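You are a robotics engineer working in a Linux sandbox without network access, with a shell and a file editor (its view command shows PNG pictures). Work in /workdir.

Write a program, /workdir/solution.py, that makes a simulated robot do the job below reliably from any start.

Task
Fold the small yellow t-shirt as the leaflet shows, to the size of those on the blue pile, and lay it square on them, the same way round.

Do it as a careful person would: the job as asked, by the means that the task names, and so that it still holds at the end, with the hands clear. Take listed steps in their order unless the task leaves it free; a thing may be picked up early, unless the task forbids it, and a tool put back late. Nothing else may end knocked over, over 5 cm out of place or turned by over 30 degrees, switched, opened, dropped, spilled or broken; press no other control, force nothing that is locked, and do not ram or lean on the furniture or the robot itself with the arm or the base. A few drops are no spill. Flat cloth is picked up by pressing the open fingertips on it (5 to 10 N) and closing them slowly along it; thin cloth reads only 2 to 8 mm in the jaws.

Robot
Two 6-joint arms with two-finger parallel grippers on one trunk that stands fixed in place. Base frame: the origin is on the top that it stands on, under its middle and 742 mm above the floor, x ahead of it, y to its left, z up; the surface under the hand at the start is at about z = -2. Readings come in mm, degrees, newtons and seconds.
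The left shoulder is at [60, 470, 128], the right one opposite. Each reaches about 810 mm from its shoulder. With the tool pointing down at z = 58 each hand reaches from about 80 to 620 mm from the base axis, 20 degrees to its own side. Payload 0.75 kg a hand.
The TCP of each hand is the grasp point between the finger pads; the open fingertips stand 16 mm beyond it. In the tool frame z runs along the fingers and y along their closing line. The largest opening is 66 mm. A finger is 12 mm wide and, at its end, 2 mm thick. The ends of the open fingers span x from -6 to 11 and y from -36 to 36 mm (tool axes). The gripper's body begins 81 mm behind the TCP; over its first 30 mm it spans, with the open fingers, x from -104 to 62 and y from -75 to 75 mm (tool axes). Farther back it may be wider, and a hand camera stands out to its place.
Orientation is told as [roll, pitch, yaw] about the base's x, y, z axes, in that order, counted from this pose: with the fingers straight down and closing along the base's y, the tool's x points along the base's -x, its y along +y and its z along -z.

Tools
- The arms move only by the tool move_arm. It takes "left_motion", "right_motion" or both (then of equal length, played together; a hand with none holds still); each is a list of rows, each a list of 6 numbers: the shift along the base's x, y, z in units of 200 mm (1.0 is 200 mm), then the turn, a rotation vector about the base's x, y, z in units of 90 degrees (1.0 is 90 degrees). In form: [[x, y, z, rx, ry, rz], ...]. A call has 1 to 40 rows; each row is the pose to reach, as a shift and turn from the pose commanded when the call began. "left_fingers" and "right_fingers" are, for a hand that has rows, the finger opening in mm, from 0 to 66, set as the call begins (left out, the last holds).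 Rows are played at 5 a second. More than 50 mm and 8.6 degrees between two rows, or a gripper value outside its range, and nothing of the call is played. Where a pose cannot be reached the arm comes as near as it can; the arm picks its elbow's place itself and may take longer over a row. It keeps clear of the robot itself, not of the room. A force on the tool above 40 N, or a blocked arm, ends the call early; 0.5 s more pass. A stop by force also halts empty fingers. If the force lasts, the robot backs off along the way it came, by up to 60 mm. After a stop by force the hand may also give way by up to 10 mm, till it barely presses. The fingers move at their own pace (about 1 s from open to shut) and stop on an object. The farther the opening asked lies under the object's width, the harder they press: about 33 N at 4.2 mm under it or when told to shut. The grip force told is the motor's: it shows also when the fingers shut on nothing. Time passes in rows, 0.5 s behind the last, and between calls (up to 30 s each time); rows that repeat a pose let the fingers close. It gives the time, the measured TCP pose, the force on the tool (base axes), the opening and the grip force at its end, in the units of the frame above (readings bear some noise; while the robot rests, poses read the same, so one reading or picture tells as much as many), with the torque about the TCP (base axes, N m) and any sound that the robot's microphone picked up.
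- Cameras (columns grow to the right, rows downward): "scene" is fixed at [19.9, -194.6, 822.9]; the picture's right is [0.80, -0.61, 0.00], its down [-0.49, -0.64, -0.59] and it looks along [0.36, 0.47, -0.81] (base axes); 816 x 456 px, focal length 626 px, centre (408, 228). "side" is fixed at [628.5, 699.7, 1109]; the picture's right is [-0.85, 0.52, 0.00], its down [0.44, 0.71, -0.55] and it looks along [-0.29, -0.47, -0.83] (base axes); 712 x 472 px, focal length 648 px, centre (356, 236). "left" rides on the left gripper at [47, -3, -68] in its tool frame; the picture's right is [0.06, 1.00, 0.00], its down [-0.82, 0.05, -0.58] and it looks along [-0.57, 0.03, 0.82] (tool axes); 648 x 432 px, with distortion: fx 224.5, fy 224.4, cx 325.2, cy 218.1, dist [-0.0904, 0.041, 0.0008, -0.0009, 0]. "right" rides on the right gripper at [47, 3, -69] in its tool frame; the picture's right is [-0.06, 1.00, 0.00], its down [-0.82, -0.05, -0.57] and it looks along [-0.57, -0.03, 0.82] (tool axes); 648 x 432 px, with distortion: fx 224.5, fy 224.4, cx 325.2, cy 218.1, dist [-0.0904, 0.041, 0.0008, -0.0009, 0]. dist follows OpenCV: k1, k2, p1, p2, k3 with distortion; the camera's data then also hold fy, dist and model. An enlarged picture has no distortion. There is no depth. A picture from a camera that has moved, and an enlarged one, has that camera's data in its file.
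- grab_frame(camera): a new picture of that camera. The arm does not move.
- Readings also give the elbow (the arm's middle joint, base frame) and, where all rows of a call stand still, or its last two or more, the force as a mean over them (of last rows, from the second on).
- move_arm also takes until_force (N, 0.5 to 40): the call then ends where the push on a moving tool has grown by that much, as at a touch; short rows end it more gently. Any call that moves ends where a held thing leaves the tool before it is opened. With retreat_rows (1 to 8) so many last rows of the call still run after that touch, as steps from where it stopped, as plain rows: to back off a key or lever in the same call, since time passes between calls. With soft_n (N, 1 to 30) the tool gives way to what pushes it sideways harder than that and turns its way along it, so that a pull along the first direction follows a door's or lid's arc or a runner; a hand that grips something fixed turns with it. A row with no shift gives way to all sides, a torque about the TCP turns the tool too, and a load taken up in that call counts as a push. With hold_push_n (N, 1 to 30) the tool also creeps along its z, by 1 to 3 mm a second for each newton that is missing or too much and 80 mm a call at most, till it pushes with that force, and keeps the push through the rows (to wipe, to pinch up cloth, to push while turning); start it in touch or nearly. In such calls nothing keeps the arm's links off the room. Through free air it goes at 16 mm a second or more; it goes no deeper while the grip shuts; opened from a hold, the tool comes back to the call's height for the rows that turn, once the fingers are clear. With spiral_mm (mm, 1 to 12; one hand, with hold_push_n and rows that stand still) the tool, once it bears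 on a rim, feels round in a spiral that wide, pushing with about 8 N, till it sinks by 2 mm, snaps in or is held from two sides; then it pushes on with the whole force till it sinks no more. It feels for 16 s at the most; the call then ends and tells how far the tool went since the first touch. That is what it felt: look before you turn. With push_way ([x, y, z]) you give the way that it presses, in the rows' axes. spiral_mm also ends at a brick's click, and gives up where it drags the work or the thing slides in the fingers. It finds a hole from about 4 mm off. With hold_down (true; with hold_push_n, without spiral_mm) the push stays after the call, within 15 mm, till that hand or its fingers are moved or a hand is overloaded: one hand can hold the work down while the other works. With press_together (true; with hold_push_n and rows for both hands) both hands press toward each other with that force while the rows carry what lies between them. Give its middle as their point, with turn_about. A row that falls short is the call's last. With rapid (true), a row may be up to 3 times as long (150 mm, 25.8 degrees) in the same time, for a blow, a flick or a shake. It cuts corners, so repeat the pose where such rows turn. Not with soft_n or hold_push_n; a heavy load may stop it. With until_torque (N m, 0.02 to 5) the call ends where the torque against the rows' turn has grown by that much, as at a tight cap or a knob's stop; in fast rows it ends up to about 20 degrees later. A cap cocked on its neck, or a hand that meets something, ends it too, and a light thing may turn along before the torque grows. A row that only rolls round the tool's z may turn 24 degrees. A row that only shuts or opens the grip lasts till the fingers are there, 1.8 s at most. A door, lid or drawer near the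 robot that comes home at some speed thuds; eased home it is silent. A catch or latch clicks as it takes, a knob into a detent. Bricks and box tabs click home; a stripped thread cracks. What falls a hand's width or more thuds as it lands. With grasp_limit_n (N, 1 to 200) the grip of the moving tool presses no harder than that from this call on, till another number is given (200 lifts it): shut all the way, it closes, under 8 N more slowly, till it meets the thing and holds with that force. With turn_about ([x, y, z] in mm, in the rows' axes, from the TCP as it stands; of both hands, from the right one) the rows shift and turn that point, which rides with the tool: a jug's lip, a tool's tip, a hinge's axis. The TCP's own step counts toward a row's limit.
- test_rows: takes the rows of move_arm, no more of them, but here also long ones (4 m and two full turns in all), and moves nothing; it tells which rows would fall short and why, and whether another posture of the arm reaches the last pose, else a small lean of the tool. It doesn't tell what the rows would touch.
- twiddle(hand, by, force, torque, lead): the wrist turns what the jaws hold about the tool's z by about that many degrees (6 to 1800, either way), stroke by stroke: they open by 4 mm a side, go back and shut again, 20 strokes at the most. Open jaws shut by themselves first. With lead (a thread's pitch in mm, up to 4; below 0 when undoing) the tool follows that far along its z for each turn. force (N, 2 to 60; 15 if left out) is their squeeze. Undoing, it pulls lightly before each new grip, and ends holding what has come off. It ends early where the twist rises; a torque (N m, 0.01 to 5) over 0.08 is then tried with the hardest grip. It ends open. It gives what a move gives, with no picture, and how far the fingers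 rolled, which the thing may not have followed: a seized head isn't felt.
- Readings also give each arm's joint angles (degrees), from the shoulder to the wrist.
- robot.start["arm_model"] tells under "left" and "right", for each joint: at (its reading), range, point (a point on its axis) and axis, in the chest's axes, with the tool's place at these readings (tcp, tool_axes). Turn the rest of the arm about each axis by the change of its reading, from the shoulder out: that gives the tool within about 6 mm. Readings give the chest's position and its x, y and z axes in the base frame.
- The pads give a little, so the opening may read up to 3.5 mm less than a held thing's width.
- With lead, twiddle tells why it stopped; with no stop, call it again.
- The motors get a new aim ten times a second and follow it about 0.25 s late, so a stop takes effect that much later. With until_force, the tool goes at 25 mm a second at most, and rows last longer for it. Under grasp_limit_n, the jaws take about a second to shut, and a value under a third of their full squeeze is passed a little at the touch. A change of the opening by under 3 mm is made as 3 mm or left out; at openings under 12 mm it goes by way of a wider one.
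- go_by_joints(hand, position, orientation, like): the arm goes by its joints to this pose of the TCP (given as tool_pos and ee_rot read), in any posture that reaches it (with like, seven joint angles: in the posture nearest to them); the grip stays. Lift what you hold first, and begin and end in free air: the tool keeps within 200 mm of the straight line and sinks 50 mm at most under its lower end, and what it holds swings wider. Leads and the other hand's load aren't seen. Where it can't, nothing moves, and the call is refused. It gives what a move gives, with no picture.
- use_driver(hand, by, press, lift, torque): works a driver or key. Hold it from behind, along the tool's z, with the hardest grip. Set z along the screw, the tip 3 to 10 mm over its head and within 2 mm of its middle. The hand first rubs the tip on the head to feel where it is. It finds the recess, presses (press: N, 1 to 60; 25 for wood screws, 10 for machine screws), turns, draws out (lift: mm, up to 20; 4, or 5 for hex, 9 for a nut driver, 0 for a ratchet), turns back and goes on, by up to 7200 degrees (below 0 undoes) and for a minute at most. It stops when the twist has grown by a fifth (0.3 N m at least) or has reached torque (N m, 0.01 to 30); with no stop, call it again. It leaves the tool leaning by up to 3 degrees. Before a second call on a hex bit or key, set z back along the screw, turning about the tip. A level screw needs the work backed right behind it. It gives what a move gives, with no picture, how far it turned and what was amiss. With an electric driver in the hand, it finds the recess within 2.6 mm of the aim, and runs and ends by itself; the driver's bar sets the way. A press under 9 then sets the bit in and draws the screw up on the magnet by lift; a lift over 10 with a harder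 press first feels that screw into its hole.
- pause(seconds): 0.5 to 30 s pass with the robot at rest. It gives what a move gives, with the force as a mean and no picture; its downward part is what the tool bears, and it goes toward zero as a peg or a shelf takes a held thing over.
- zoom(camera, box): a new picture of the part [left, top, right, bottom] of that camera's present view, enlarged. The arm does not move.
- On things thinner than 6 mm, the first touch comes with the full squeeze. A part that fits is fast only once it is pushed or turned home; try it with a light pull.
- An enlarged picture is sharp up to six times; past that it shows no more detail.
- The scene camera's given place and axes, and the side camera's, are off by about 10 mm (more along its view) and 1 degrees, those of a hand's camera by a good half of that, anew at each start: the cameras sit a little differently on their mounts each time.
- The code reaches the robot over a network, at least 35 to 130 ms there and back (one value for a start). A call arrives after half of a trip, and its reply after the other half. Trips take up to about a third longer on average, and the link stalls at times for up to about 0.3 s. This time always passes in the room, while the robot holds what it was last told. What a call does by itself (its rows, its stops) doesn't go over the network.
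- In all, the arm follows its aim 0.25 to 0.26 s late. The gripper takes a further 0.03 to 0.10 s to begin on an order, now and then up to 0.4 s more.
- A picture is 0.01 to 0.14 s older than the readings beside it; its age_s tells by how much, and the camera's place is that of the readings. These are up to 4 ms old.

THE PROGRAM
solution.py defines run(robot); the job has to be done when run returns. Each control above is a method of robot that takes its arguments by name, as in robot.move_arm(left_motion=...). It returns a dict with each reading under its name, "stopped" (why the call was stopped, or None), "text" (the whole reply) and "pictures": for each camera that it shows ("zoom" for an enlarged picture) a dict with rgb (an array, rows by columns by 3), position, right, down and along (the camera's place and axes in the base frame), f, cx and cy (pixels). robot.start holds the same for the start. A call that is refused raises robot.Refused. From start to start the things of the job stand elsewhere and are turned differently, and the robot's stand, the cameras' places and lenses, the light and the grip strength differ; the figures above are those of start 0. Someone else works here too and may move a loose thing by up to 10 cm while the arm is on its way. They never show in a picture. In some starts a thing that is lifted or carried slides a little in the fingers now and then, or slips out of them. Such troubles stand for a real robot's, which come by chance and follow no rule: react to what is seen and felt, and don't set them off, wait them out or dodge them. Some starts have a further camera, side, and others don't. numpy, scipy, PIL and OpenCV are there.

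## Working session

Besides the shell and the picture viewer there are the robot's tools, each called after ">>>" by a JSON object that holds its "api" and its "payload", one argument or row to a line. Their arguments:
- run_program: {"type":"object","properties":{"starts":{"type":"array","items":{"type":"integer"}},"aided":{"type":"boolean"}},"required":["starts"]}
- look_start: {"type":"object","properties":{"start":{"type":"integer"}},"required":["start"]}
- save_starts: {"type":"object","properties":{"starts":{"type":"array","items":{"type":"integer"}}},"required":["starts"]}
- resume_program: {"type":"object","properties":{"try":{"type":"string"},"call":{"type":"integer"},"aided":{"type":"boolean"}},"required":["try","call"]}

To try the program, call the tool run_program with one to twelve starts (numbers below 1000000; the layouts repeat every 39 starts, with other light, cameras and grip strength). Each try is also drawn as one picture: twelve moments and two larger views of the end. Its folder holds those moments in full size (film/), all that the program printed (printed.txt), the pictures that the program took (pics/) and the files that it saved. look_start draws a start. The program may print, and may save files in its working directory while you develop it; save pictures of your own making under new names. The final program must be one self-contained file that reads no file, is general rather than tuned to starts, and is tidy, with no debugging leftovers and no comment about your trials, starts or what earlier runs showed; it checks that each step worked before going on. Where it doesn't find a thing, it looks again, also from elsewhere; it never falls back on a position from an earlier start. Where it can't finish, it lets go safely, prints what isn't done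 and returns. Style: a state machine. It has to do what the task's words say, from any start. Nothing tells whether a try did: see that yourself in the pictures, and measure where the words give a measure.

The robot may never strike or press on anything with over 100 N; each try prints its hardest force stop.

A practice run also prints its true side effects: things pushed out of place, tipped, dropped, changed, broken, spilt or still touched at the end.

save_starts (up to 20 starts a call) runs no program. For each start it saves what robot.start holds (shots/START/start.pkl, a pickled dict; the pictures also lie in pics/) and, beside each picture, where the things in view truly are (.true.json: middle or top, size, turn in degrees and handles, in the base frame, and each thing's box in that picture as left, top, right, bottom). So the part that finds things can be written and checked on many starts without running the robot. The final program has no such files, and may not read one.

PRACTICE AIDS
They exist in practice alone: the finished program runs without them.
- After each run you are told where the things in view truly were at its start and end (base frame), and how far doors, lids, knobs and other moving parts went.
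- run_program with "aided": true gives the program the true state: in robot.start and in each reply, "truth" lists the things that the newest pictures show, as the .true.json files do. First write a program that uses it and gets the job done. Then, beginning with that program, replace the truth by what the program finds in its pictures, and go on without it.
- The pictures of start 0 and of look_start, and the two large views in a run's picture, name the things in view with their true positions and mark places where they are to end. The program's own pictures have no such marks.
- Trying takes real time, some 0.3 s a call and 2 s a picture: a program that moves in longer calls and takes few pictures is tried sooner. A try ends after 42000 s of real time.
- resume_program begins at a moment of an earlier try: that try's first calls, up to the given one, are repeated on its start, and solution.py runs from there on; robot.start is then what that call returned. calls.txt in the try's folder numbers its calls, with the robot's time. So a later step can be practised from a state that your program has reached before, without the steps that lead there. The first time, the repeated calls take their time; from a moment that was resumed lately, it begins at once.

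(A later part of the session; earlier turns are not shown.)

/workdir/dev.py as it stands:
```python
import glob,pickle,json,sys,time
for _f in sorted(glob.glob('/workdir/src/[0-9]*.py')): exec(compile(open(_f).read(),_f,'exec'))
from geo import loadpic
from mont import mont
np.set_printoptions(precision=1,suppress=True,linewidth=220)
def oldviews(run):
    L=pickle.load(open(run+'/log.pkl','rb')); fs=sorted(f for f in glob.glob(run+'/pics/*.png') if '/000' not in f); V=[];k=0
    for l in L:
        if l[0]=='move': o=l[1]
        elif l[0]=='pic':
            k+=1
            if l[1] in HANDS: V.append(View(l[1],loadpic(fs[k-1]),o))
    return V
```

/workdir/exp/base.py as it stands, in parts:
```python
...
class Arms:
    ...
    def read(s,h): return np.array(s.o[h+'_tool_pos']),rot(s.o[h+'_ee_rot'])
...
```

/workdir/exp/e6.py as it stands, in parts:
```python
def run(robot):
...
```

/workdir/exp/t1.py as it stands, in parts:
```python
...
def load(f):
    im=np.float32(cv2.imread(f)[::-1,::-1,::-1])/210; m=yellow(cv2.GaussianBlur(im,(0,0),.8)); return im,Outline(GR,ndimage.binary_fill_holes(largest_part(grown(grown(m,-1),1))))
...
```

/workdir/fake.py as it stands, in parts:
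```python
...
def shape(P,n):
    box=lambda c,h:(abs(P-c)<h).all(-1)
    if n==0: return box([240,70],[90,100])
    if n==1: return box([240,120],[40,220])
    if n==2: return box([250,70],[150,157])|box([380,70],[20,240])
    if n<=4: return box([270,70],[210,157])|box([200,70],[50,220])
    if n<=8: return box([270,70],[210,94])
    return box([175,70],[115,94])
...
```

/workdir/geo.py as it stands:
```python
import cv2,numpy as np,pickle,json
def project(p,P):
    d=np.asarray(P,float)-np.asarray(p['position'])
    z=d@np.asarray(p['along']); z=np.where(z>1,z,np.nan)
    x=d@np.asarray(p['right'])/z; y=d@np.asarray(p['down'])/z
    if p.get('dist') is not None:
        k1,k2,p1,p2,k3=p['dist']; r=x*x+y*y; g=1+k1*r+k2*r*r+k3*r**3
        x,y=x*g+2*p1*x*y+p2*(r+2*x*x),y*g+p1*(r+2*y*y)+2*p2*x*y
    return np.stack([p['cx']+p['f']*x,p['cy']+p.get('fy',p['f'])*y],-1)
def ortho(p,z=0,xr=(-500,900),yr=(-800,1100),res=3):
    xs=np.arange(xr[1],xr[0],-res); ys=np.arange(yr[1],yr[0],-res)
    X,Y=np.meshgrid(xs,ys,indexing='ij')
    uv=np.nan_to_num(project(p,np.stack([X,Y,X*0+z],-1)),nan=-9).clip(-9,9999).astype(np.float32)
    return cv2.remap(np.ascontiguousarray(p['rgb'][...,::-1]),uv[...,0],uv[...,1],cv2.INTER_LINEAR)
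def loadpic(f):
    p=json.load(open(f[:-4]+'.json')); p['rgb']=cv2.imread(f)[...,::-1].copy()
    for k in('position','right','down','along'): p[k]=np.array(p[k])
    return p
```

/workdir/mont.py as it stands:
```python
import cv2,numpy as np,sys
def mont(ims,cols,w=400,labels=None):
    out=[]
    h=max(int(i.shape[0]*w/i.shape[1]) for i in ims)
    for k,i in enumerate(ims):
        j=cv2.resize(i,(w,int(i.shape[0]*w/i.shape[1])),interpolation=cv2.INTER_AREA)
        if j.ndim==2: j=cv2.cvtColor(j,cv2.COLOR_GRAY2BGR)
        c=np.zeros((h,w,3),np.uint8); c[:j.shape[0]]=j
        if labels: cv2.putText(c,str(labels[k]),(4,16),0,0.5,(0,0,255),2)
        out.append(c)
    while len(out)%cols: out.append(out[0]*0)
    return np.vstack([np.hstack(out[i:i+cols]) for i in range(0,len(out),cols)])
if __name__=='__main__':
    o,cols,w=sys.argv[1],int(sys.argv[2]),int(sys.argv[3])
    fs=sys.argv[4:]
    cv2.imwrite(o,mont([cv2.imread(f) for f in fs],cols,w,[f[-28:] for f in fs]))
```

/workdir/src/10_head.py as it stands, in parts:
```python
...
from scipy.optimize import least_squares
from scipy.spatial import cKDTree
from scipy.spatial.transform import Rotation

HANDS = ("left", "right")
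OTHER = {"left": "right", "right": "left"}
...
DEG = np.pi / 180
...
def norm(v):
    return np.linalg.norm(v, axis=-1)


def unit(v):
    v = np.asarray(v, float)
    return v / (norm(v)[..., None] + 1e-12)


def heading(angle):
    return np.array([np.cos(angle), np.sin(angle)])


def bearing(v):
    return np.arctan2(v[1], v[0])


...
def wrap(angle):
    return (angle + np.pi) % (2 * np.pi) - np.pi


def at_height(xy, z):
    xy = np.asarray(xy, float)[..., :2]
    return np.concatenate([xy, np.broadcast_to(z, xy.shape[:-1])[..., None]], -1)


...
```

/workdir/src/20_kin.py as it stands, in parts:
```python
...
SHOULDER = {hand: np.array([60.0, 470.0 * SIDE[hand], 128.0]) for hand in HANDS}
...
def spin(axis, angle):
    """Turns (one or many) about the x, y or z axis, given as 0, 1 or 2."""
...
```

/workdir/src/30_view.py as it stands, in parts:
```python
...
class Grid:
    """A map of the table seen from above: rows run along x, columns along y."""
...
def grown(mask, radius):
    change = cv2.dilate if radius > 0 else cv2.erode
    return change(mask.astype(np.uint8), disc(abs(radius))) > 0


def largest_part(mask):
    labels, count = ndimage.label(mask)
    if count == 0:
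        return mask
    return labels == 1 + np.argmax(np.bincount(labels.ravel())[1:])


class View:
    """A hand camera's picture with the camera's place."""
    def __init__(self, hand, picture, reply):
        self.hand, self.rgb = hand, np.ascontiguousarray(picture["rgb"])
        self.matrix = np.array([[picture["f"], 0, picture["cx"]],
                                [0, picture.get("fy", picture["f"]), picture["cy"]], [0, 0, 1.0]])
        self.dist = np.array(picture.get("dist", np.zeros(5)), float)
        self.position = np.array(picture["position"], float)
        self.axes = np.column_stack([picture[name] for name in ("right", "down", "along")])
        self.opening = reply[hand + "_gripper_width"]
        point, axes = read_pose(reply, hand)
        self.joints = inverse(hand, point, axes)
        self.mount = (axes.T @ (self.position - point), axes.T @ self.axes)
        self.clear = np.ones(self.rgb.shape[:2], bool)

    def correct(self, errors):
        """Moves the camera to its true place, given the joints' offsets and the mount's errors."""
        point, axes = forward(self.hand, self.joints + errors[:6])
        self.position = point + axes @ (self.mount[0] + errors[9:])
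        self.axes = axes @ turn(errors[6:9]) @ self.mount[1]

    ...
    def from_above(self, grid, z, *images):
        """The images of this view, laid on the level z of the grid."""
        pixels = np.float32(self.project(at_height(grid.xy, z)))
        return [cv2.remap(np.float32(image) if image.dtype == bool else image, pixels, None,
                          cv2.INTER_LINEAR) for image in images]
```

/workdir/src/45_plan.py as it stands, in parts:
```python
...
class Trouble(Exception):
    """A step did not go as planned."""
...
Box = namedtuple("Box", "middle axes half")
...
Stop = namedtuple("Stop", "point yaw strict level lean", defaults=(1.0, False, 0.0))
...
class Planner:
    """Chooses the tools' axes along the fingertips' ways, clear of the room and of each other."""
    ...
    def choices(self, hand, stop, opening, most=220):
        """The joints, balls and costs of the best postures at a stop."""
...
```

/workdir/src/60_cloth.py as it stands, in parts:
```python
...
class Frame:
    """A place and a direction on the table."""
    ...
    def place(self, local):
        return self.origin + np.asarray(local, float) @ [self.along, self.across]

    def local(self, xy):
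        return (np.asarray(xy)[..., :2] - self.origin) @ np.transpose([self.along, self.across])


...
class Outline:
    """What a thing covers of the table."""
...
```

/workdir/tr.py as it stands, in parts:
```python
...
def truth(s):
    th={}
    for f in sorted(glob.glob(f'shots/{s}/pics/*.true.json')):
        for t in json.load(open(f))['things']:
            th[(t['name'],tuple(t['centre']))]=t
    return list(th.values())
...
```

```bash
cd /workdir; head -48 runs/009_start1/notes.txt | cut -c1-260; for d in runs/009*; do echo $d; grep -B2 -A2 "left_fingers': 0" $d/notes.txt | grep "^#" | cut -d' ' -f2,5- | cut -c1-60 | paste - - ; done
```

```text
#1 2.0s/2 rows 7 r:[ 305 -419  303] F[ 1.6 -0.3  1.1] w65.9/0 
#2 4.1s/3 rows 7 l:[248 351 103] F[ 1.3 -1.7 -0.2] w40.2/0 
   free aim-pose [ 1.8 -1.4 -3.2]
#3 5.3s/4 rows 3 l:[249 352  25] F[ 1.3 -0.1  1.1] w40.2/0 
#4 6.5s/5 rows 3 l:[249 352  20] F[-0.3 -0.3  1.9] w40.2/0 
       {'hold_push_n': 5} aim-pose [ 1.5 -1.8 -0.2]
#5 7.7s/6 rows 3 l:[248 352  16] F[-0.4 -0.5  3.3] w40.2/0 
       {'hold_push_n': 5} aim-pose [ 1.9 -2.   3.7]
#6 9.0s/7 rows 1 l:[248 352  15] F[-0.2  0.3  1.8] w0.0/25 
       {'hold_push_n': 5, 'left_fingers': 0, 'grasp_limit_n': 30} aim-pose [ 2.3 -1.9  4.6]
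#7 9.8s/8 rows 1 l:[243 355  35] F[-0.7  1.2 -2.6] w0.0/25 
#8 10.7s/9 rows 1 l:[248 351  21] F[0.5 0.1 1.9] w0.0/25 
#9 12.1s/10 rows 1 l:[248 352  20] F[ 0.7 -0.3  0.9] w40.2/0 
       {'left_fingers': 40} aim-pose [ 2.  -1.5  5.3]
#10 13.6s/11 rows 4 l:[225 151  91] F[-1.7  2.3 -0.6] w40.2/0 
   free aim-pose [ 1.6 -7.2  9.1]
#11 14.8s/15 rows 3 l:[225 146  25] F[ 1.9 -0.3  1.1] w40.2/0 
#12 16.1s/27 rows 3 l:[224 146  18] F[ 0.6 -0.5  1.8] w40.2/0 
       {'hold_push_n': 5} aim-pose [ 2.1 -1.9  2.1]
#13 17.3s/42 rows 3 l:[225 145  12] F[0.4 0.1 2. ] w40.2/0 
       {'hold_push_n': 5} aim-pose [ 1.6 -1.4  8.3]
#14 23.2s/136 rows 1 l:[225 144   3] F[0.2 0.6 6.2] w2.3/6 
       {'hold_push_n': 5, 'left_fingers': 0, 'grasp_limit_n': 30} aim-pose [ 1.3 -0.4 16.9]
#15 24.0s/150 rows 1 l:[220 151  17] F[-0.1 -0.5 -1.6] w2.0/6 
#16 24.9s/161 rows 1 l:[221 151  17] F[-0.7  0.3 -2.2] w2.0/6 
       {'left_fingers': 0, 'grasp_limit_n': 30} aim-pose [ 5.8 -7.5 32.8]
#17 25.7s/171 rows 1 l:[224 145   9] F[ 1.5 -1.1  2.1] w2.0/6 
#18 27.1s/188 rows 1 l:[224 145   7] F[ 1.2 -1.4  1.6] w40.2/0 
       {'left_fingers': 40} aim-pose [ 2.6 -1.3 17.7]
#19 28.2s/196 rows 2 l:[221 150  67] F[-0.1  1.5 -1.7] w40.2/0 
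   free aim-pose [ 5.1 -6.2 33.5]
#20 29.2s/200 rows 2 l:[224 145  38] F[ 0.7 -0.6  1.7] w40.2/0 
#21 30.5s/201 rows 3 l:[224 145  31] F[ 1.3 -0.7  1.1] w40.2/0 
       {'hold_push_n': 5} aim-pose [  2.4  -1.4 -10.8]
#22 31.7s/202 rows 3 l:[224 145  24] F[ 0.6 -0.8  1.1] w40.2/0 
       {'hold_push_n': 5} aim-pose [ 2.1 -0.9 -4.1]
#23 33.0s/206 rows 1 l:[224 145  23] F[-0.4  0.   1.2] w0.0/24 
       {'hold_push_n': 5, 'left_fingers': 0, 'grasp_limit_n': 30} aim-pose [ 2.6 -1.2 -2.6]
#24 33.9s/208 rows 1 l:[221 151  38] F[-0.1 -0.3 -2.1] w0.0/24 
#25 34.7s/210 rows 1 l:[224 144  31] F[ 0.6 -1.1  1.7] w0.0/24 
#26 36.1s/214 rows 1 l:[224 144  29] F[0.8 0.5 1.2] w40.2/0 
       {'left_fingers': 40} aim-pose [ 2.4 -0.6 -3.9]
#27 37.2s/214 rows 2 l:[222 149  86] F[ 0.5  0.9 -1. ] w40.2/0 
   free aim-pose [ 4.7 -5.2 14. ]
#28 38.4s/215 rows 3 l:[224 145  37] F[ 0.7 -0.7  1.4] w40.2/0 
#29 39.7s/216 rows 3 l:[224 144  30] F[ 1.3 -0.5  1.7] w40.2/0 
       {'hold_push_n': 5} aim-pose [  1.9  -0.1 -10.3]
#30 41.0s/219 rows 3 l:[224 144  24] F[0.4 0.  1.8] w40.2/0 
runs/009_start0
9.7s/7 l:[250 352  19] F[-0.1 -0.3  1.2] w0.0/26 	10.6s/8 l:[246 355  38] F[ 0.6 -0.5 -2.4] w0.0/26 
11.4s/9 l:[251 352  24] F[ 0.5 -0.2  1.3] w0.0/26 	23.5s/113 l:[262 225  14] F[ 1.3 -0.9  3. ] w3.1/9 
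24.4s/127 l:[258 230  31] F[-0.5 -0.3 -1.9] w3.1/8 	25.2s/136 l:[258 230  32] F[ 0.6 -0.2 -2.3] w3.1/9 
26.0s/145 l:[261 226  18] F[0.4 0.  1.6] w3.1/8 	27.4s/163 l:[261 226  17] F[0.4 0.1 1.2] w40.0/0 
37.6s/232 l:[262 224  17] F[1.1 0.4 3.3] w1.9/33 	38.4s/239 l:[258 228  32] F[-0.3  0.1 -1.8] w1.9/32 
39.2s/245 l:[262 222  22] F[1.  0.1 1.5] w1.9/33 	50.6s/308 l:[260 225  15] F[ 0.2 -0.1  1.9] w0.0/26 
51.4s/313 l:[256 230  32] F[ 0.4 -0.2 -2.6] w0.0/26 	52.3s/316 l:[260 226  22] F[ 0.4 -0.7  1.5] w0.0/26 
runs/009_start1
9.0s/7 l:[248 352  15] F[-0.2  0.3  1.8] w0.0/25 	9.8s/8 l:[243 355  35] F[-0.7  1.2 -2.6] w0.0/25 
10.7s/9 l:[248 351  21] F[0.5 0.1 1.9] w0.0/25 	23.2s/136 l:[225 144   3] F[0.2 0.6 6.2] w2.3/6 
24.0s/150 l:[220 151  17] F[-0.1 -0.5 -1.6] w2.0/6 	24.9s/161 l:[221 151  17] F[-0.7  0.3 -2.2] w2.0/6 
25.7s/171 l:[224 145   9] F[ 1.5 -1.1  2.1] w2.0/6 	27.1s/188 l:[224 145   7] F[ 1.2 -1.4  1.6] w40.2/0 
33.0s/206 l:[224 145  23] F[-0.4  0.   1.2] w0.0/24 	33.9s/208 l:[221 151  38] F[-0.1 -0.3 -2.1] w0.0/24 
34.7s/210 l:[224 144  31] F[ 0.6 -1.1  1.7] w0.0/24 	44.6s/241 l:[225 142   3] F[0.1 0.9 6.2] w0.0/25 
45.4s/249 l:[222 150  14] F[ 0.4  0.9 -1.9] w0.0/25 	46.3s/257 l:[225 144   6] F[0.9 0.2 1.8] w0.0/25 
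runs/009_start11
10.2s/8 l:[250 350  11] F[ 0.  -0.2  1. ] w0.0/18 	11.0s/8 l:[246 353  30] F[-0.1  0.4 -2.5] w0.0/19 
11.8s/9 l:[252 349  17] F[-0.1 -0.1  1.7] w0.0/19 	20.2s/58 l:[302 137   8] F[0.3 0.1 1.1] w0.0/0 
21.1s/67 l:[299 141  20] F[ 0.5 -0.1 -2.7] w0.0/0 	21.9s/69 l:[299 142  20] F[-0.1  0.  -1.5] w0.0/0 
22.7s/74 l:[303 135  15] F[-0.6 -0.7  1.6] w0.0/0 	24.1s/87 l:[304 135  14] F[ 0.4 -0.3  1. ] w40.1/0 
30.8s/138 l:[302 135  21] F[ 0.9 -0.6  1. ] w0.0/15 	31.6s/140 l:[299 140  34] F[-0.3  0.5 -1.6] w0.0/15 
32.4s/140 l:[299 140  35] F[ 0.8 -0.1 -2.8] w0.0/15 	33.2s/142 l:[303 135  27] F[ 0.7 -0.3  1.4] w0.0/15 
34.6s/157 l:[303 135  26] F[ 0.1 -0.5  0.8] w40.1/0 	41.5s/188 l:[300 137  22] F[ 0.9 -0.6  1.8] w0.0/0 
42.3s/190 l:[296 142  33] F[ 0.6  0.4 -1.7] w0.0/0 	43.1s/190 l:[297 142  34] F[ 0.2 -0.4 -3. ] w0.0/0 
43.9s/191 l:[301 136  29] F[ 0.6 -1.1  1.4] w0.0/0 	45.3s/195 l:[300 137  27] F[ 1.3 -0.6  1.1] w40.1/0 
runs/009_start22
8.4s/7 l:[247 350  20] F[ 0.4 -0.6  1.8] w0.0/27 	9.2s/7 l:[243 352  40] F[ 0.8  0.  -1.8] w0.0/26 
10.0s/8 l:[247 350  26] F[0.1 0.  0.7] w0.0/26 	17.6s/42 l:[274  83  16] F[-1.2  2.   0.1] w0.0/26 
18.3s/48 l:[271  87  26] F[-0.4  0.3 -1.3] w0.0/26 	19.1s/50 l:[274  83  20] F[ 0.7 -0.8  0.7] w0.0/26 
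26.1s/75 l:[273  83  34] F[-0.1 -0.3  1.4] w0.0/26 	27.0s/76 l:[270  87  44] F[ 0.5 -0.4 -2.1] w0.0/26 
27.8s/77 l:[272  81  40] F[-0.2 -1.1  0.3] w0.0/26 	35.0s/84 l:[274  82  32] F[-0.7 -0.6  1. ] w0.0/26 
35.8s/85 l:[271  86  40] F[ 0.  -0.4 -1.4] w0.0/26 	36.5s/86 l:[274  81  36] F[ 1.  -0.8  1.4] w0.0/26 
runs/009_start3
9.0s/7 l:[249 351  14] F[-0.7  0.   2.1] w0.0/24 	9.8s/8 l:[243 354  33] F[ 0.4  1.8 -2.1] w0.0/24 
10.5s/9 l:[250 350  20] F[ 0.7 -0.7  1.1] w0.0/25 	22.1s/100 l:[221 194   0] F[-0.5  1.4  6.3] w2.1/4 
22.8s/114 l:[216 201  12] F[-0.6  1.3 -2.7] w1.9/4 	23.6s/128 l:[215 202  14] F[-0.3 -0.1 -2. ] w1.9/3 
24.3s/136 l:[220 194   5] F[ 0.1 -1.1  2.4] w1.9/4 	25.5s/151 l:[220 194   3] F[-0.1 -0.7  1.4] w40.0/0 
31.1s/178 l:[219 195  21] F[0.  0.  1.4] w0.0/24 	32.0s/179 l:[215 201  34] F[-0.1  0.1 -2.5] w0.0/24 
32.8s/180 l:[220 193  25] F[ 0.  -0.9  1.6] w0.0/24 	39.8s/194 l:[218 195  22] F[0.2 0.  2.1] w0.0/25 
40.5s/195 l:[213 202  37] F[ 0.2  0.5 -1.9] w0.0/24 	41.3s/195 l:[218 195  28] F[ 0.5 -0.2  1.5] w0.0/25 
runs/009_start8
9.3s/7 l:[250 350  20] F[ 0.7 -0.1  1.1] w0.0/6 	10.1s/8 l:[244 353  40] F[-0.6 -0.2 -2.3] w0.0/6 
10.9s/9 l:[244 353  41] F[ 0.2 -0.1 -2.9] w0.0/5 	11.8s/9 l:[250 350  26] F[ 0.2 -0.9  1.3] w0.0/6 
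13.2s/10 l:[250 350  25] F[-0.3 -1.1  2.3] w40.0/0 	20.4s/58 l:[192 310  26] F[0.4 0.  1.3] w0.0/17 
21.2s/65 l:[187 315  46] F[ 0.9  0.3 -2.7] w0.0/17 	22.0s/67 l:[188 315  47] F[ 0.5 -0.1 -3.4] w0.0/17 
22.8s/70 l:[191 311  32] F[-0.5 -0.1  0.6] w0.0/17 	24.2s/82 l:[191 311  31] F[0.3 1.1 1.5] w40.0/0 
31.2s/145 l:[191 311  28] F[ 0.9 -0.4  2.2] w0.0/5 	32.0s/147 l:[187 316  48] F[ 0.7 -0.6 -2.3] w0.0/5 
32.9s/148 l:[187 316  49] F[ 1.3 -0.4 -3.9] w0.0/5 	33.7s/149 l:[191 311  34] F[-0.9 -0.1  1.7] w0.0/5 
35.1s/156 l:[191 311  33] F[ 0.3 -0.6  1.7] w40.0/0 	42.1s/197 l:[191 310  27] F[ 0.  -0.3  2.4] w0.0/17 
43.0s/201 l:[187 314  46] F[ 0.7 -0.8 -2.1] w0.0/18 	43.8s/203 l:[191 309  32] F[ 0.4 -0.8  2.5] w0.0/17 
```

```bash
cd /workdir && python3 - <<'E'
import glob,pickle,cv2
from mont import mont
L=[]
for f in sorted(glob.glob('runs/00[567]*/o*.pkl')):
    t=pickle.load(open(f,'rb'))
    if t and t['lies_open']>.62: L.append((t['lies_open'],f))
L.sort(reverse=True); print(L)
cv2.imwrite('v/a.jpg',mont([cv2.imread(f[:-3]+'png')[20:400,30:500] for _,f in L[:12]],4,470,[f[5:-4]+' %.2f'%o for o,f in L]))
E
```

```text
[(0.8, 'runs/006_start806/o095.pkl'), (0.72, 'runs/007_start596/o086.pkl'), (0.71, 'runs/007_start660/o093.pkl'), (0.71, 'runs/006_start806/o081.pkl'), (0.7, 'runs/007_start660/o109.pkl'), (0.69, 'runs/006_start806/o067.pkl'), (0.65, 'runs/007_start660/o080.pkl')]
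```

View /workdir/v/a.jpg

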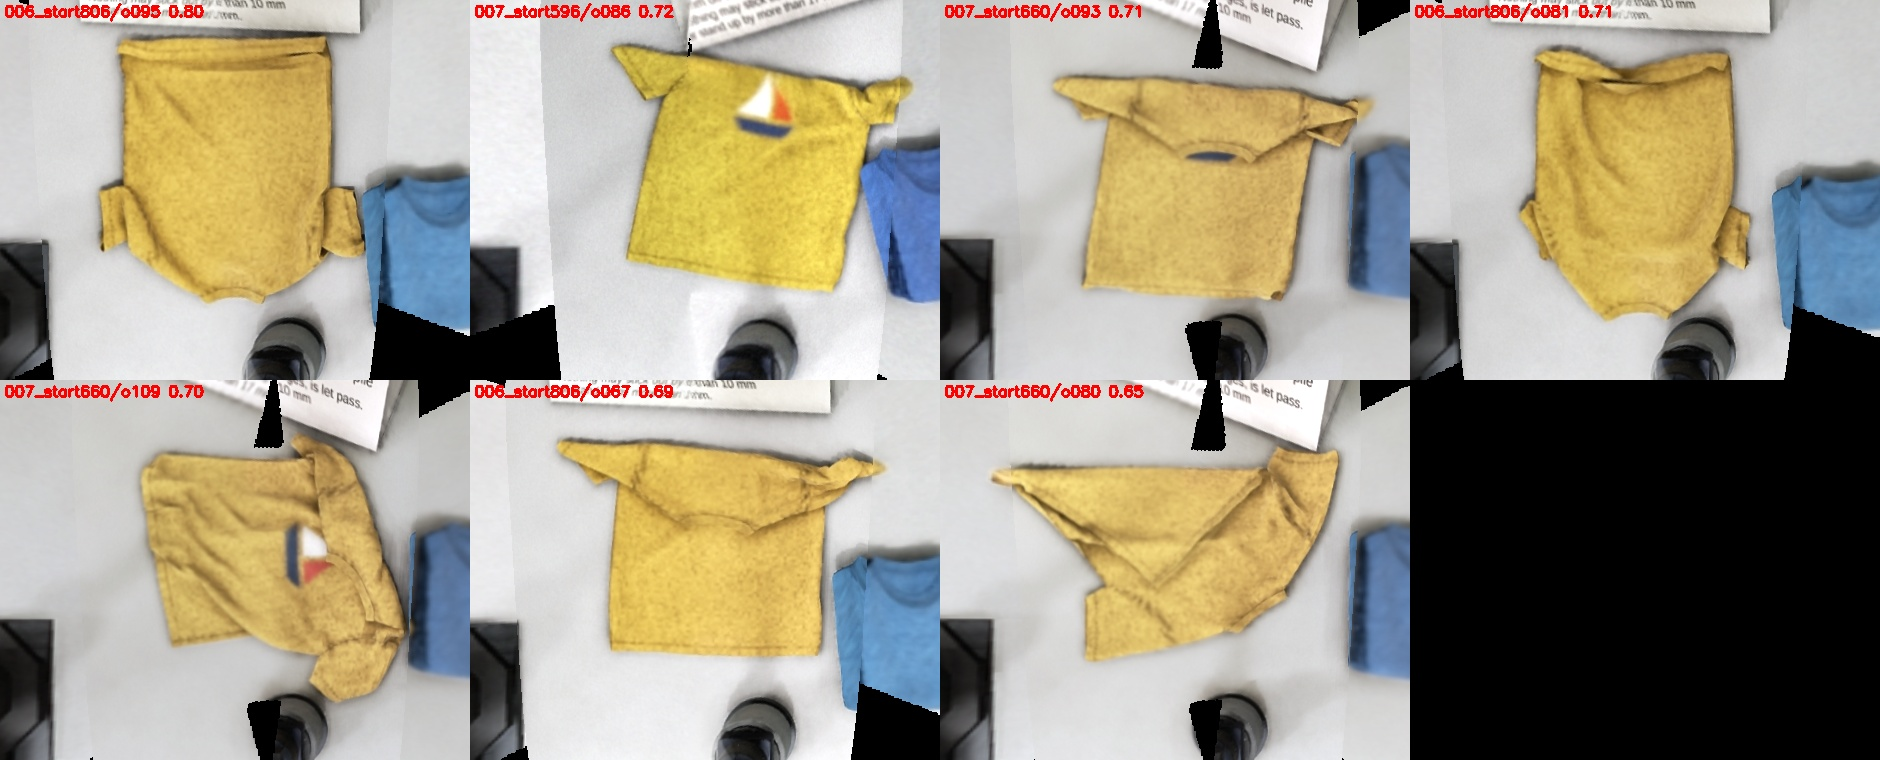

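```bash
cd /workdir && awk '/ROUND 5/{p=1} /ROUND 6/{p=0} p' runs/007_start660/notes.txt | grep -v "pic\|truth" | cut -c1-170; cat >> dev.py <<'E'
def runviews(run):
    "all hand views of a run: {call number: View}, calibration, truth"
    L=pickle.load(open(run+'/log.pkl','rb')); cal=pickle.load(open(run+'/cal.pkl','rb')); V={}
    for n,(name,kw,o) in enumerate(L,1):
        if name=='move_arm': last=o
        elif name=='grab_frame' and kw['camera'] in HANDS:
            h=kw['camera']; v=View(h,{**o['pictures'][h],'rgb':cv2.imread(f'{run}/c{n:03d}_{h}.png')[...,::-1]},last); v.correct(cal[0][h]); v.clear=~grown(cal[2][h],4); v.white=cal[1][h]; V[n]=v
    from tr import truth
    return V,cal,truth(int(run.split('start')[-1].split('_')[0])%39)
E
cat > exp/t3.py <<'E'
exec(open('/workdir/dev.py').read())
R=sorted(f[:-8] for f in glob.glob('runs/*/cal.pkl')); print(len(R))
V,cal,th=runviews('runs/007_start513')
cv2.imwrite('v/a.jpg',mont([v.rgb[...,::-1] for v in list(V.values())[:16]],4,420))
for r in R:
    cal=pickle.load(open(r+'/cal.pkl','rb'))
    if len(cal)<4: continue
    from tr import truth
    t=[t for t in truth(int(r.split('start')[-1])%39) if t['name']=='leaflet'][0]; a=t['yaw']*DEG+np.pi/2; f=Frame(np.array(t['centre'][:2])-96.5*heading(a),a)
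    P=cal[3]; l=f.local(P); d=l[:,0]-(P[:,2]-t['foot_top_z'][0])*np.tan(28*DEG); k=(abs(d)<25)&(abs(l[:,1])<230)&(P[:,2]>10)
    print(r[5:],len(P),k.sum(),np.percentile(d[k],[16,50,84]) if k.any() else'',np.percentile(l[k,1],[0,100]) if k.any() else'',np.percentile(P[k,2],[50,100]) if k.any() else '')
E
python3 exp/t3.py
```

```text
ROUND 5 area 104863 like 0.88 diam 511.0
length 388.82540681093246
plan cost 0.42 cpu 0.1 {'left': array([-70.2,   9.8, 127.6, -14.8,  40.7,  84.1]), 'right': array([ 56.2,  73.3,  29.2,  27.9,  39.9, -41.1])}
#94 143.5s/1448 rows 12 l:[117 212  33] F[0.2 0.  0.7] w34.0/0 r:[405 163  27] F[0.7 0.7 1. ] w34.0/0 
#95 144.8s/1455 rows 3 l:[117 207  -4] F[ 0.   3.  12.1] w33.8/0 r:[409 170   4] F[-0.3 -0.7 12.9] w34.0/1 
miss {'left': array([ 1.2, -3.2,  1.4]), 'right': array([4.1, 4.4, 9.9])}
#96 150.9s/1498 rows 4 l:[118 204  -4] F[ 2.9 -1.4 17.8] w6.0/5 r:[401 175   4] F[-3.1 -1.1 12.9] w3.0/32 
#97 154.3s/1520 rows 14 l:[133 178 449] F[-0.5  0.4 -1.7] w2.3/33 r:[133 -55 446] F[-0.7 -0.1 -1.9] w3.0/32 
#98 155.1s/1525 rows 1 l:[134 181 453] F[-0.3 -2.5  3. ] w2.3/32 r:[130 -64 450] F[0.6 4.1 4.7] w3.0/32 
gap 243.0214786907393 pull 3.299999999999986
#99 155.9s/1529 rows 1 l:[134 189 454] F[-0.9 -3.   3.9] w2.3/32 r:[129 -71 450] F[0.7 3.7 4.1] w3.0/32 
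gap 257.77037199840197 pull 3.3499999999999868
#100 156.7s/1534 rows 1 l:[134 196 454] F[-0.4 -3.7  2.5] w2.3/32 r:[129 -78 450] F[0.1 4.9 3.7] w3.0/32 
gap 271.50685417255795 pull 4.299999999999985
#101 157.5s/1538 rows 1 l:[134 202 454] F[ 0.6 -3.3  3.2] w2.3/32 r:[129 -84 450] F[0.4 4.7 3.7] w3.0/32 
gap 284.3634809456144 pull 3.9999999999999853
#102 158.2s/1544 rows 1 l:[134 208 454] F[ 0.5 -4.5  3. ] w2.3/32 r:[129 -90 450] F[1.2 5.2 4.1] w3.0/32 
gap 296.63255024621026 pull 4.849999999999982
#104 161.5s/1571 rows 12 l:[396 206   3] F[-2.2  1.2  1.3] w2.3/32 r:[397 -87   6] F[0.4 1.5 1.1] w3.0/32 
#105 162.7s/1580 rows 1 l:[399 207   1] F[-1.3  0.6  0.1] w40.5/0 r:[399 -88   4] F[0.8 1.2 0.7] w39.8/0 
#106 163.9s/1587 rows 3 l:[386 210  54] F[-0.4 -0.3 -1.9] w40.5/0 r:[386 -95  49] F[ 0.5  0.4 -2. ] w39.8/0 
#107 166.1s/1590 rows 8 l:[218 184 337] F[ 0.6 -0.1  0.3] w66.0/0 r:[ 200 -100  334] F[ 0.4 -1.1 -1. ] w66.0/0 
35
005_start1 2474 1290 [3.3 5.7 9.1] [-206.8  214.1] [ 53.  263.2]
005_start118 2920 1488 [3.2 5.7 9.6] [-183.3  201.7] [ 46.3 262.6]
005_start157 2764 1297 [ 4.8  7.1 11.8] [-212.6  215.2] [ 54.5 262.1]
005_start196 2906 1223 [3.3 6.  9.3] [-209.9  200.2] [ 43.7 258.4]
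005_start235 2742 1297 [3.6 6.  9.8] [-202.8  207.3] [ 46.  256.5]
005_start274 2934 1457 [2.6 4.9 8.3] [-212.2  201.6] [ 46.2 264.3]
005_start313 2309 1332 [3.  5.7 9.6] [-184.4  213.1] [ 48.2 263.7]
005_start352 2593 1436 [ 2.9  6.2 10. ] [-184.3  212.6] [ 46.  264.4]
005_start391 2778 1488 [2.3 5.  8.6] [-208.3  201.3] [ 46.  264.8]
005_start40 2670 1426 [ 4.6  7.5 11.4] [-199.3  209.4] [ 55.2 262.7]
005_start430 2608 1204 [ 5.8  8.6 13.2] [-186.1  205.8] [ 43.9 261.4]
005_start79 3116 1506 [ 3.6  6.2 10. ] [-180.6  201.4] [ 46.7 256.6]
006_start487 2183 1105 [-2.4  2.6  7.5] [-227.7  212. ] [ 49.1 268.2]
006_start513 3202 936 [-0.3  2.5  5.7] [-209.4  215.7] [ 72.1 269.5]
006_start596 2034 782 [-2.8  0.5  6.7] [-172.6  219. ] [ 43.8 256.8]
006_start660 2657 739 [2.7 5.2 9.8] [-202.2  225.2] [ 80.8 256.1]
006_start681 2487 1031 [-1.4  2.6  5.9] [-172.1  205.5] [ 44.  257.2]
006_start703 2498 1296 [ 4.5  7.1 10.5] [-215.6  213.8] [ 46.8 256.8]
006_start753 3109 1148 [1.4 4.5 8.6] [-189.6  209.8] [ 46.  254.9]
006_start806 2867 807 [-6.6 -4.4  0.1] [-184.2  205.3] [ 67.5 254.2]
006_start847 2638 1361 [-1.4  1.3  6.3] [-210.2  204.5] [ 50.2 262.1]
006_start879 2753 899 [-4.1 -0.9  4.1] [-191.9  209.1] [ 62.9 250.8]
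006_start932 2376 852 [-3.6  2.6  7.5] [-181.5  218.3] [ 47.  261.7]
007_start487 2297 1092 [-1.2  5.  10.5] [-228.   199.8] [ 44.5 263.6]
007_start513 3321 970 [0.9 3.8 6.7] [-204.8  215.5] [ 70.2 261.8]
007_start559 2806 539 [-5.2 -2.4  2.9] [-178.8  218.6] [ 60.2 249.9]
007_start596 2176 857 [-3.9 -0.6  5.2] [-208.1  220.2] [ 41.5 256.3]
007_start660 2729 777 [2.4 5.  9.9] [-221.8  216.2] [ 75.9 257.6]
007_start681 2587 1061 [1.  4.7 8.6] [-179.4  205.4] [ 42.3 255.3]
007_start703 2555 1348 [2.9 5.9 9.5] [-181.7  210.2] [ 48.1 286.3]
007_start753 2819 1069 [0.8 3.7 7.9] [-189.3  200.7] [ 48.9 254.1]
007_start806 2881 804 [-7.5 -5.4 -0.4] [-196.5  193.8] [ 69.  260.6]
007_start847 2648 1356 [-1.9  1.3  6.6] [-206.   204.7] [ 47. 263.]
007_start880 2031 974 [-1.   2.4  6.1] [-212.9  201.4] [ 43.  258.6]
007_start929 2352 1022 [0.4 2.9 6.8] [-205.7  203.5] [ 48.5 265.7]
```

View /workdir/v/a.jpg

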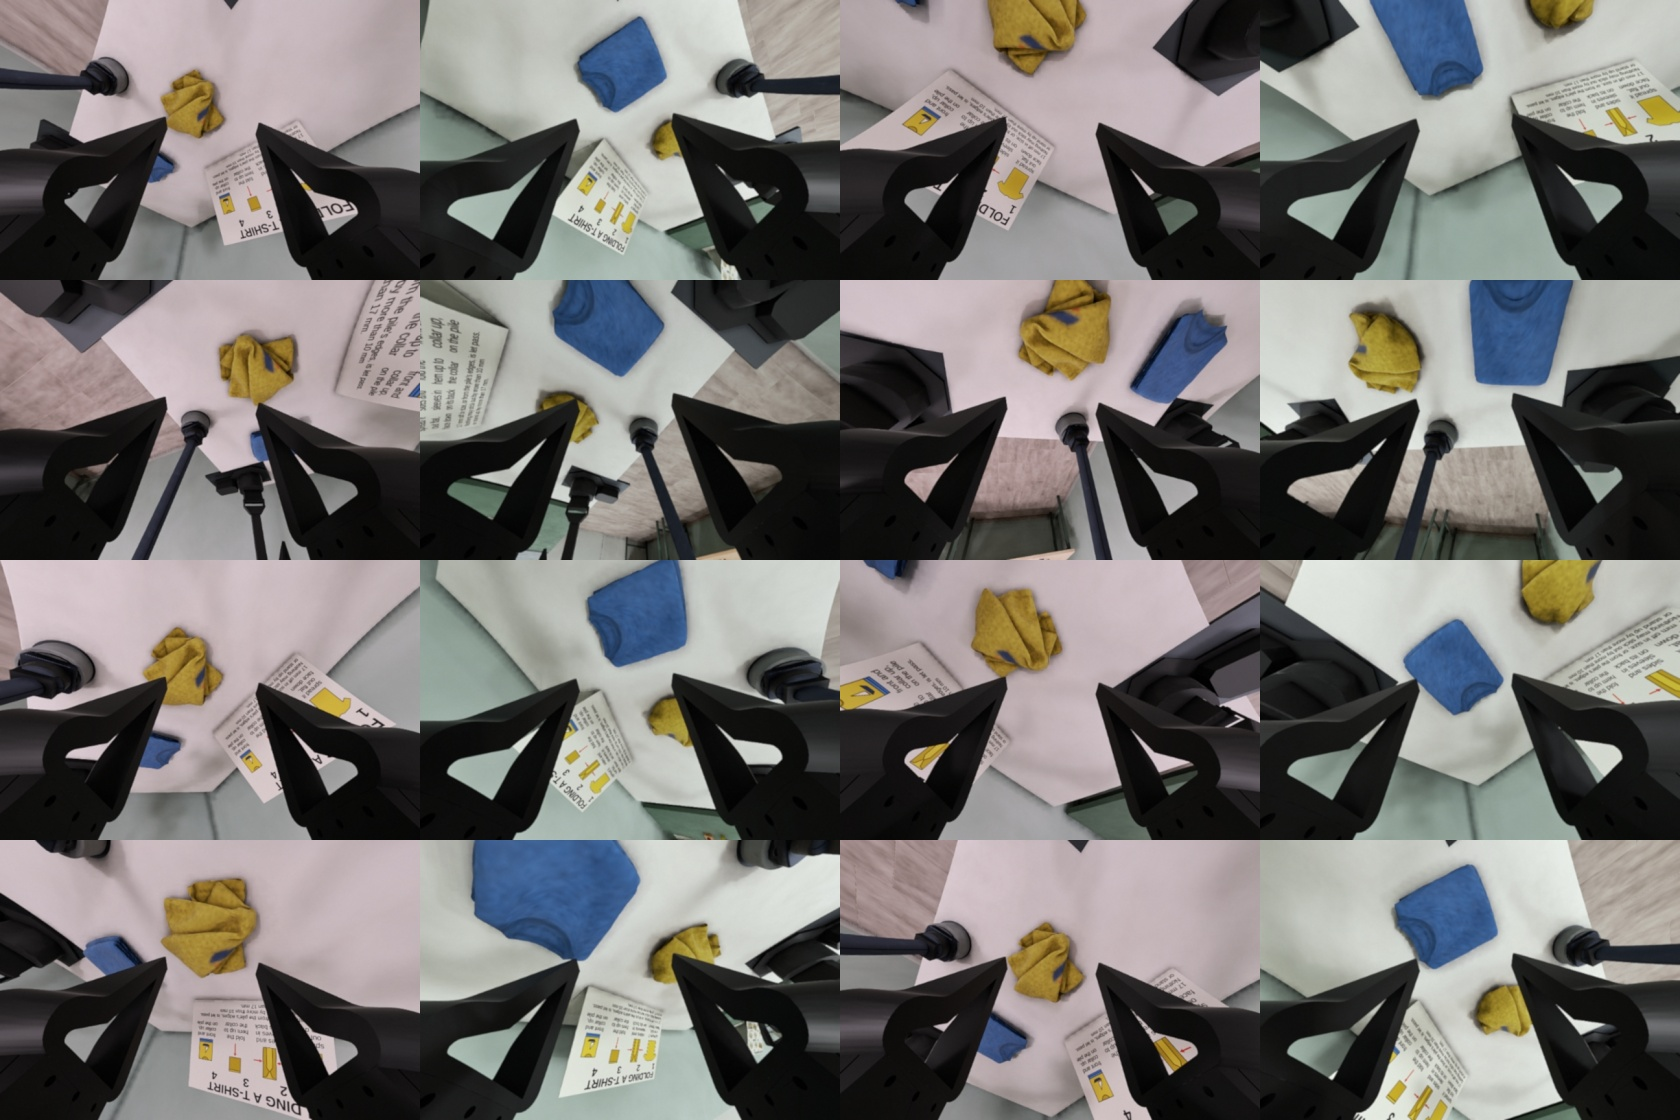

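```bash
cd /workdir && python3 - <<'E'
import re
s=open('src/30_view.py').read()
s=s.replace("""        self.clear = np.ones(self.rgb.shape[:2], bool)
""","""        self.clear, self.white = np.ones(self.rgb.shape[:2], bool), np.full(3, 200.0)
""")
s=s.replace("""        self.opening = reply[hand + "_gripper_width"]
""","")
s=s.rstrip()+'''

    def colours(self, grid, z):
        """The colours on the level z as shares of the table's white, and where they are seen."""
        image, clear = self.from_above(grid, z, np.float32((self.rgb + 4.0) / (self.white + 4)), self.clear)
        return image, clear > 0.99


def table_white(views):
    pixels = np.concatenate([view.rgb[:170:3, ::3].reshape(-1, 3) for view in views])
    return np.median(pixels[pixels.min(1) >= np.percentile(pixels.min(1), 60)], 0)


def mosaic(views, grid, z):
    """The views joined on the level z, each place taken from those that see it most steeply."""
    total, weights = 0.0, 1e-9
    for view in views:
        image, seen = view.colours(grid, z)
        steepness = unit(at_height(grid.xy, z) - view.position)[..., 2]
        weight = np.minimum(cv2.distanceTransform(np.uint8(seen), cv2.DIST_L2, 3) / 12, 1) * steepness ** 12
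        total, weights = total + image * weight[..., None], weights + weight
    return np.float32(total / weights[..., None])


def is_yellow(image):
    red, green, blue = np.moveaxis(cv2.GaussianBlur(image, (0, 0), 0.8), -1, 0)
    return (blue < 0.66 * np.minimum(red, 1.15 * green)) & (red > 0.12)


def is_blue(image):
    red, green, blue = np.moveaxis(cv2.GaussianBlur(image, (0, 0), 0.8), -1, 0)
    return (blue > 1.35 * red) & (blue > red + 0.12) & (blue > green)

'''
open('src/30_view.py','w').write(s)
s=open('src/60_cloth.py').read()
s=s.rstrip()+'''


# A folded thing: the frame at the middle of its square end, its size, and how far its outline is off square.
Block = namedtuple("Block", "frame length width bulge dent")


def fit_block(outline, angle):
    """Measures a folded shirt whose collar points about that way."""
    frame = Frame(outline.points.mean(0), angle)
    for _ in range(4):
        u, v = frame.local(outline.rim).T
        band = (u > u.min() + 25) & (u < u.max() - 45) & (abs(v) > 40)
        sides = [band & (v * sign > 0) for sign in (1, -1)]
        if min(side.sum() for side in sides) < 10:
            raise Trouble("it has no straight sides")
        slope = np.mean([theilslopes(v[side][::3], u[side][::3])[0] for side in sides])
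        frame = Frame(frame.origin, frame.angle + slope)
    left, right = (np.median(v[side]) for side in sides)
    foot = (u < 0) & (v < left - 20) & (v > right + 20)
    if not foot.any():
        raise Trouble("it has no straight end")
    end = np.median(u[foot])
    beyond = np.maximum.reduce([v - left, right - v, end - u])
    return Block(Frame(frame.place((end, (left + right) / 2)), frame.angle), u.max() - end, left - right,
                 beyond.max(), -beyond[band | foot].min())

'''
open('src/60_cloth.py','w').write(s)
s=open('src/10_head.py').read()
s=s.replace("from scipy.spatial import cKDTree\n","").replace("import Rotation\n","import Rotation\nfrom scipy.stats import theilslopes\n")
open('src/10_head.py','w').write(s)
E
cat > src/65_room.py <<'E'

# ---------------------------------------------------------------- the other things on the table

MAP = Grid((-180, -520), (600, 560), 1.5)
CARD_LEAN, CARD_HALF_WIDTH, CARD_HEIGHT = 28 * DEG, 210.0, 265.0


def find_leaflet(points, table):
    """The frame at the middle of the leaflet's foot, pointing to its back, from points on its print."""
    height = points[:, 2] - table
    points = points[(height > 12) & (height < CARD_HEIGHT) & (points[:, 0] > 250) & (norm(points) < 900)]
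    if len(points) < 80:
        return None
    setback = (points[:, 2] - table) * np.tan(CARD_LEAN)
    votes = []
    for angle in np.arange(-50, 50) * DEG:
        feet = np.sort(points[:, :2] @ heading(angle) - setback)
        counts = np.searchsorted(feet, feet + 12) - np.arange(len(feet))
        votes.append((counts.max(), angle, feet[counts.argmax()] + 6))
    _, angle, foot = max(votes)
    frame = Frame(foot * heading(angle), angle)
    u, v = frame.local(points).T
    on_card = abs(u - setback) < 10
    on_card &= abs(v - np.median(v[on_card])) < 1.5 * CARD_HALF_WIDTH
    if on_card.sum() < 80 or np.ptp(points[on_card, 2]) < 80:
        return None
    slope, shift = np.polyfit(v[on_card], (u - setback)[on_card], 1)
    middle = np.sort(v[on_card])[[2, -3]].mean()
    return Frame(frame.place((shift + slope * middle, middle)), angle - slope)


def leaflet_box(frame, table):
    axes = spin(2, frame.angle) @ spin(1, CARD_LEAN)
    return Box(at_height(frame.origin, table) + axes @ [60, 0, 150], axes, (60, CARD_HALF_WIDTH + 10, 155))


def find_pile(views, z):
    """The pile's top as a block, from views that have the whole of it between them."""
    blue, seen = 0, 0
    for view in views:
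        image, clear = view.colours(MAP, z)
        blue, seen = blue + (is_blue(image) & clear), seen + clear
    mask = ndimage.binary_fill_holes(largest_part(grown(grown(grown(blue > 0.7 * seen, 2), -5), 3)))
    if not 25000 < mask.sum() * MAP.cell ** 2 < 70000:
        return None
    outline = Outline(MAP, mask)
    corners = cv2.boxPoints(cv2.minAreaRect(np.float32(outline.rim)))
    frame = Frame(corners.mean(0), bearing(max(np.diff(corners, axis=0), key=norm)))
    u, v = frame.local(outline.points).T
    shade = np.log(mosaic(views, MAP, z)[..., 2] + 0.02)
    lines = abs(cv2.GaussianBlur(shade, (0, 0), 1.5) - cv2.GaussianBlur(shade, (0, 0), 4))[mask]

    def collar_signs(depth):
        """The collar's end has sloping shoulders, and the collar's seams show near it."""
        return np.log(lines[(depth > 18) & (depth < 60) & (abs(v) < 50)].mean()) - 2 * np.log((depth < 16).sum())

    turned = collar_signs(u - u.min()) > collar_signs(u.max() - u)
    return fit_block(outline, frame.angle + np.pi * turned)


def pile_box(pile, table, top):
    return Box(at_height(pile.frame.place((pile.length / 2, 0)), (table + top) / 2), spin(2, pile.frame.angle),
               (pile.length / 2 + 3, pile.width / 2 + 5, (top - table) / 2))

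E
cat > exp/t3.py <<'E'
exec(open('/workdir/dev.py').read())
for r in sorted(f[:-8] for f in glob.glob(sys.argv[1]+'/cal.pkl')):
    V,cal,th=runviews(r); V=list(V.values())[:16]; P=cal[3]
    p=max((t for t in th if 'blue' in t['name']),key=lambda t:t['centre'][2]); top=p['foot_top_z'][1]; zt=top-42
    L=find_leaflet(P,zt); t=[t for t in th if t['name']=='leaflet']; s=''
    if L and t: t=t[0]; a=t['yaw']*DEG+np.pi/2; f=Frame(np.array(t['centre'][:2])-96.5*heading(a),a); s=np.r_[f.local(L.origin),wrap(L.angle-a)/DEG]
    t0=time.time(); B=find_pile(V,top); f=Frame(p['centre'][:2],p['yaw']*DEG+np.pi/2); l=f.local(P); k=(abs(l)<[105,85]).all(1)&(abs(P[:,2]-40)<40)
    print(r[5:],'leaf',L is not None,s,'pile',np.r_[f.local(B.frame.place((B.length/2,0))),wrap(B.frame.angle-f.angle)/DEG,B[1:]],'z',k.sum(),np.percentile(P[k,2]-top,[25,50,75]) if k.any() else '',round(time.time()-t0,1))
E
python3 exp/t3.py 'runs/007*'; python3 - <<'E'
exec(open('/workdir/dev.py').read())
P=Planner()
for z,lev in((0,True),(10,False),(150,False),(280,False),(350,False),(440,False),(530,False)):
  for az in(-90,-45):
    o=[]
    for r in [*range(100,260,20),*range(600,800,25)]:
        try: o.append('%4.1f'%min(99,P.choices('left',Stop(at_height(SHOULDER['left'][:2]+r*heading(az*DEG+(r>300)*.5),z),0,0.,lev),40)[2][0]))
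        except NoWay: o.append('  - ')
    print('%3d'%z,az,*o)
print('       ',*['%4d'%r for r in [*range(100,260,20),*range(600,800,25)]])
E
```

```text
007_start487 leaf True [ 4.4  1.8 -1.4] pile [ -5.3   0.5   3.  208.5 163.5   4.5   6. ] z 452 [-12.3  -8.9  -6.2] 1.5
007_start513 leaf True [2.4 6.3 0.7] pile [ -2.1   2.2   2.9 207.1 165.9   4.8   6. ] z 751 [-7.9 -6.  -4.2] 1.5
007_start559 leaf True [-1.6  9.6 -0.5] pile [ -8.3   2.    2.4 204.2 161.4   3.9   5.4] z 875 [-10.1  -8.4  -6.1] 1.5
007_start596 leaf True [ 2.  27.2  1.5] pile [ -1.6   5.6   4.2 210.  161.    3.7   4.5] z 256 [-13.1  -9.6  -6.5] 1.5
007_start660 leaf True [ 5.4 -5.4  0.2] pile [  0.    4.5   3.  208.5 159.    9.    6. ] z 496 [-9.2 -6.9 -4.7] 1.6
007_start681 leaf True [ 4.6 16.3 -0.1] pile [  7.8  -1.4   0.2 200.4 169.5   4.2   5.6] z 361 [-11.9  -8.8  -6.7] 1.6
007_start703 leaf True [ 5.3 13.3 -0.6] pile [  6.2  -0.6   0.  209.9 172.7   2.6   4.3] z 228 [-11.8  -9.1  -4.3] 1.6
007_start753 leaf True [ 4.   6.  -0.2] pile [ -3.2   3.5   0.3 204.9 157.   10.7   3.8] z 618 [-11.8  -9.8  -7.3] 1.6
007_start806 leaf True [-4.4 -0.1 -0.2] pile [ -4.7   2.2   0.6 206.3 169.    3.6   4.6] z 618 [-8.  -5.9 -4. ] 1.6
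007_start847 leaf True [1.  3.7 1. ] pile [  3.    1.6  -0.1 209.8 167.1   4.    9.2] z 349 [-11.   -6.7  -3.9] 1.6
007_start880 leaf True [0.7 8.9 1.4] pile [ -0.9   7.4  -0.3 200.1 161.9   6.8   8.2] z 200 [-12.9  -8.7  -4.5] 1.6
007_start929 leaf True [ 3.   3.  -0.2] pile [  2.    3.8  -1.6 207.9 165.    5.2   7.3] z 532 [-11.2  -8.2  -5.9] 1.5
  0 -90 52.7  0.7  0.1  0.1  0.0  0.0  0.0  0.0  0.0  0.1  0.1  0.1  0.2  0.4   -    - 
  0 -45 53.5 52.4  0.8  0.1  0.0  0.0  0.0  0.0  0.0  0.1  0.1  0.1  0.2  0.4   -    - 
 10 -90 51.8  0.7  0.1  0.0  0.0  0.0  0.0  0.0  0.0  0.0  0.1  0.1  0.2  0.4  0.6 53.7
 10 -45 52.1 51.8  0.8  0.1  0.0  0.0  0.0  0.0  0.0  0.0  0.1  0.1  0.2  0.4  0.6 53.7
150 -90  0.4  0.3  0.2  0.1  0.1  0.1  0.1  0.0  0.1  0.1  0.1  0.2  0.4  0.5  0.5  0.8
150 -45  0.7  0.1  0.2  0.1  0.1  0.1  0.0  0.0  0.1  0.1  0.1  0.2  0.4  0.5  0.5  0.8
280 -90  0.6  0.5  0.4  0.6  0.3  0.2  0.1  0.0  0.2  0.2  0.4  0.5  0.5  0.8  1.2  1.2
280 -45  0.1  0.1  0.2  0.1  0.1  0.1  0.0  0.0  0.2  0.2  0.4  0.5  0.5  0.8  1.2  1.2
350 -90   -    -    -   1.2  0.9  0.7  0.3  0.0  0.4  0.5  0.5  0.8  0.8  1.2  1.2   - 
350 -45  0.2  0.1  0.2  0.2  0.1  0.1  0.1  0.0  0.4  0.5  0.5  0.8  0.8  1.2  1.2   - 
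440 -90   -    -    -    -   0.8  0.9  0.5  0.2  0.8  0.8  1.2  1.2  1.6  1.7   -    - 
440 -45   -    -   0.3  0.2  0.2  0.2  0.2  0.1  0.8  0.8  1.2  1.2  1.6  1.7   -    - 
530 -90   -    -    -    -   0.8  0.6  0.5  0.4  1.2  1.6  1.6  1.8   -    -    -    - 
530 -45   -    -    -   1.2  0.6  0.4  0.4  0.4  1.2  1.6  1.6  1.8   -    -    -    - 
         100  120  140  160  180  200  220  240  600  625  650  675  700  725  750  775
```

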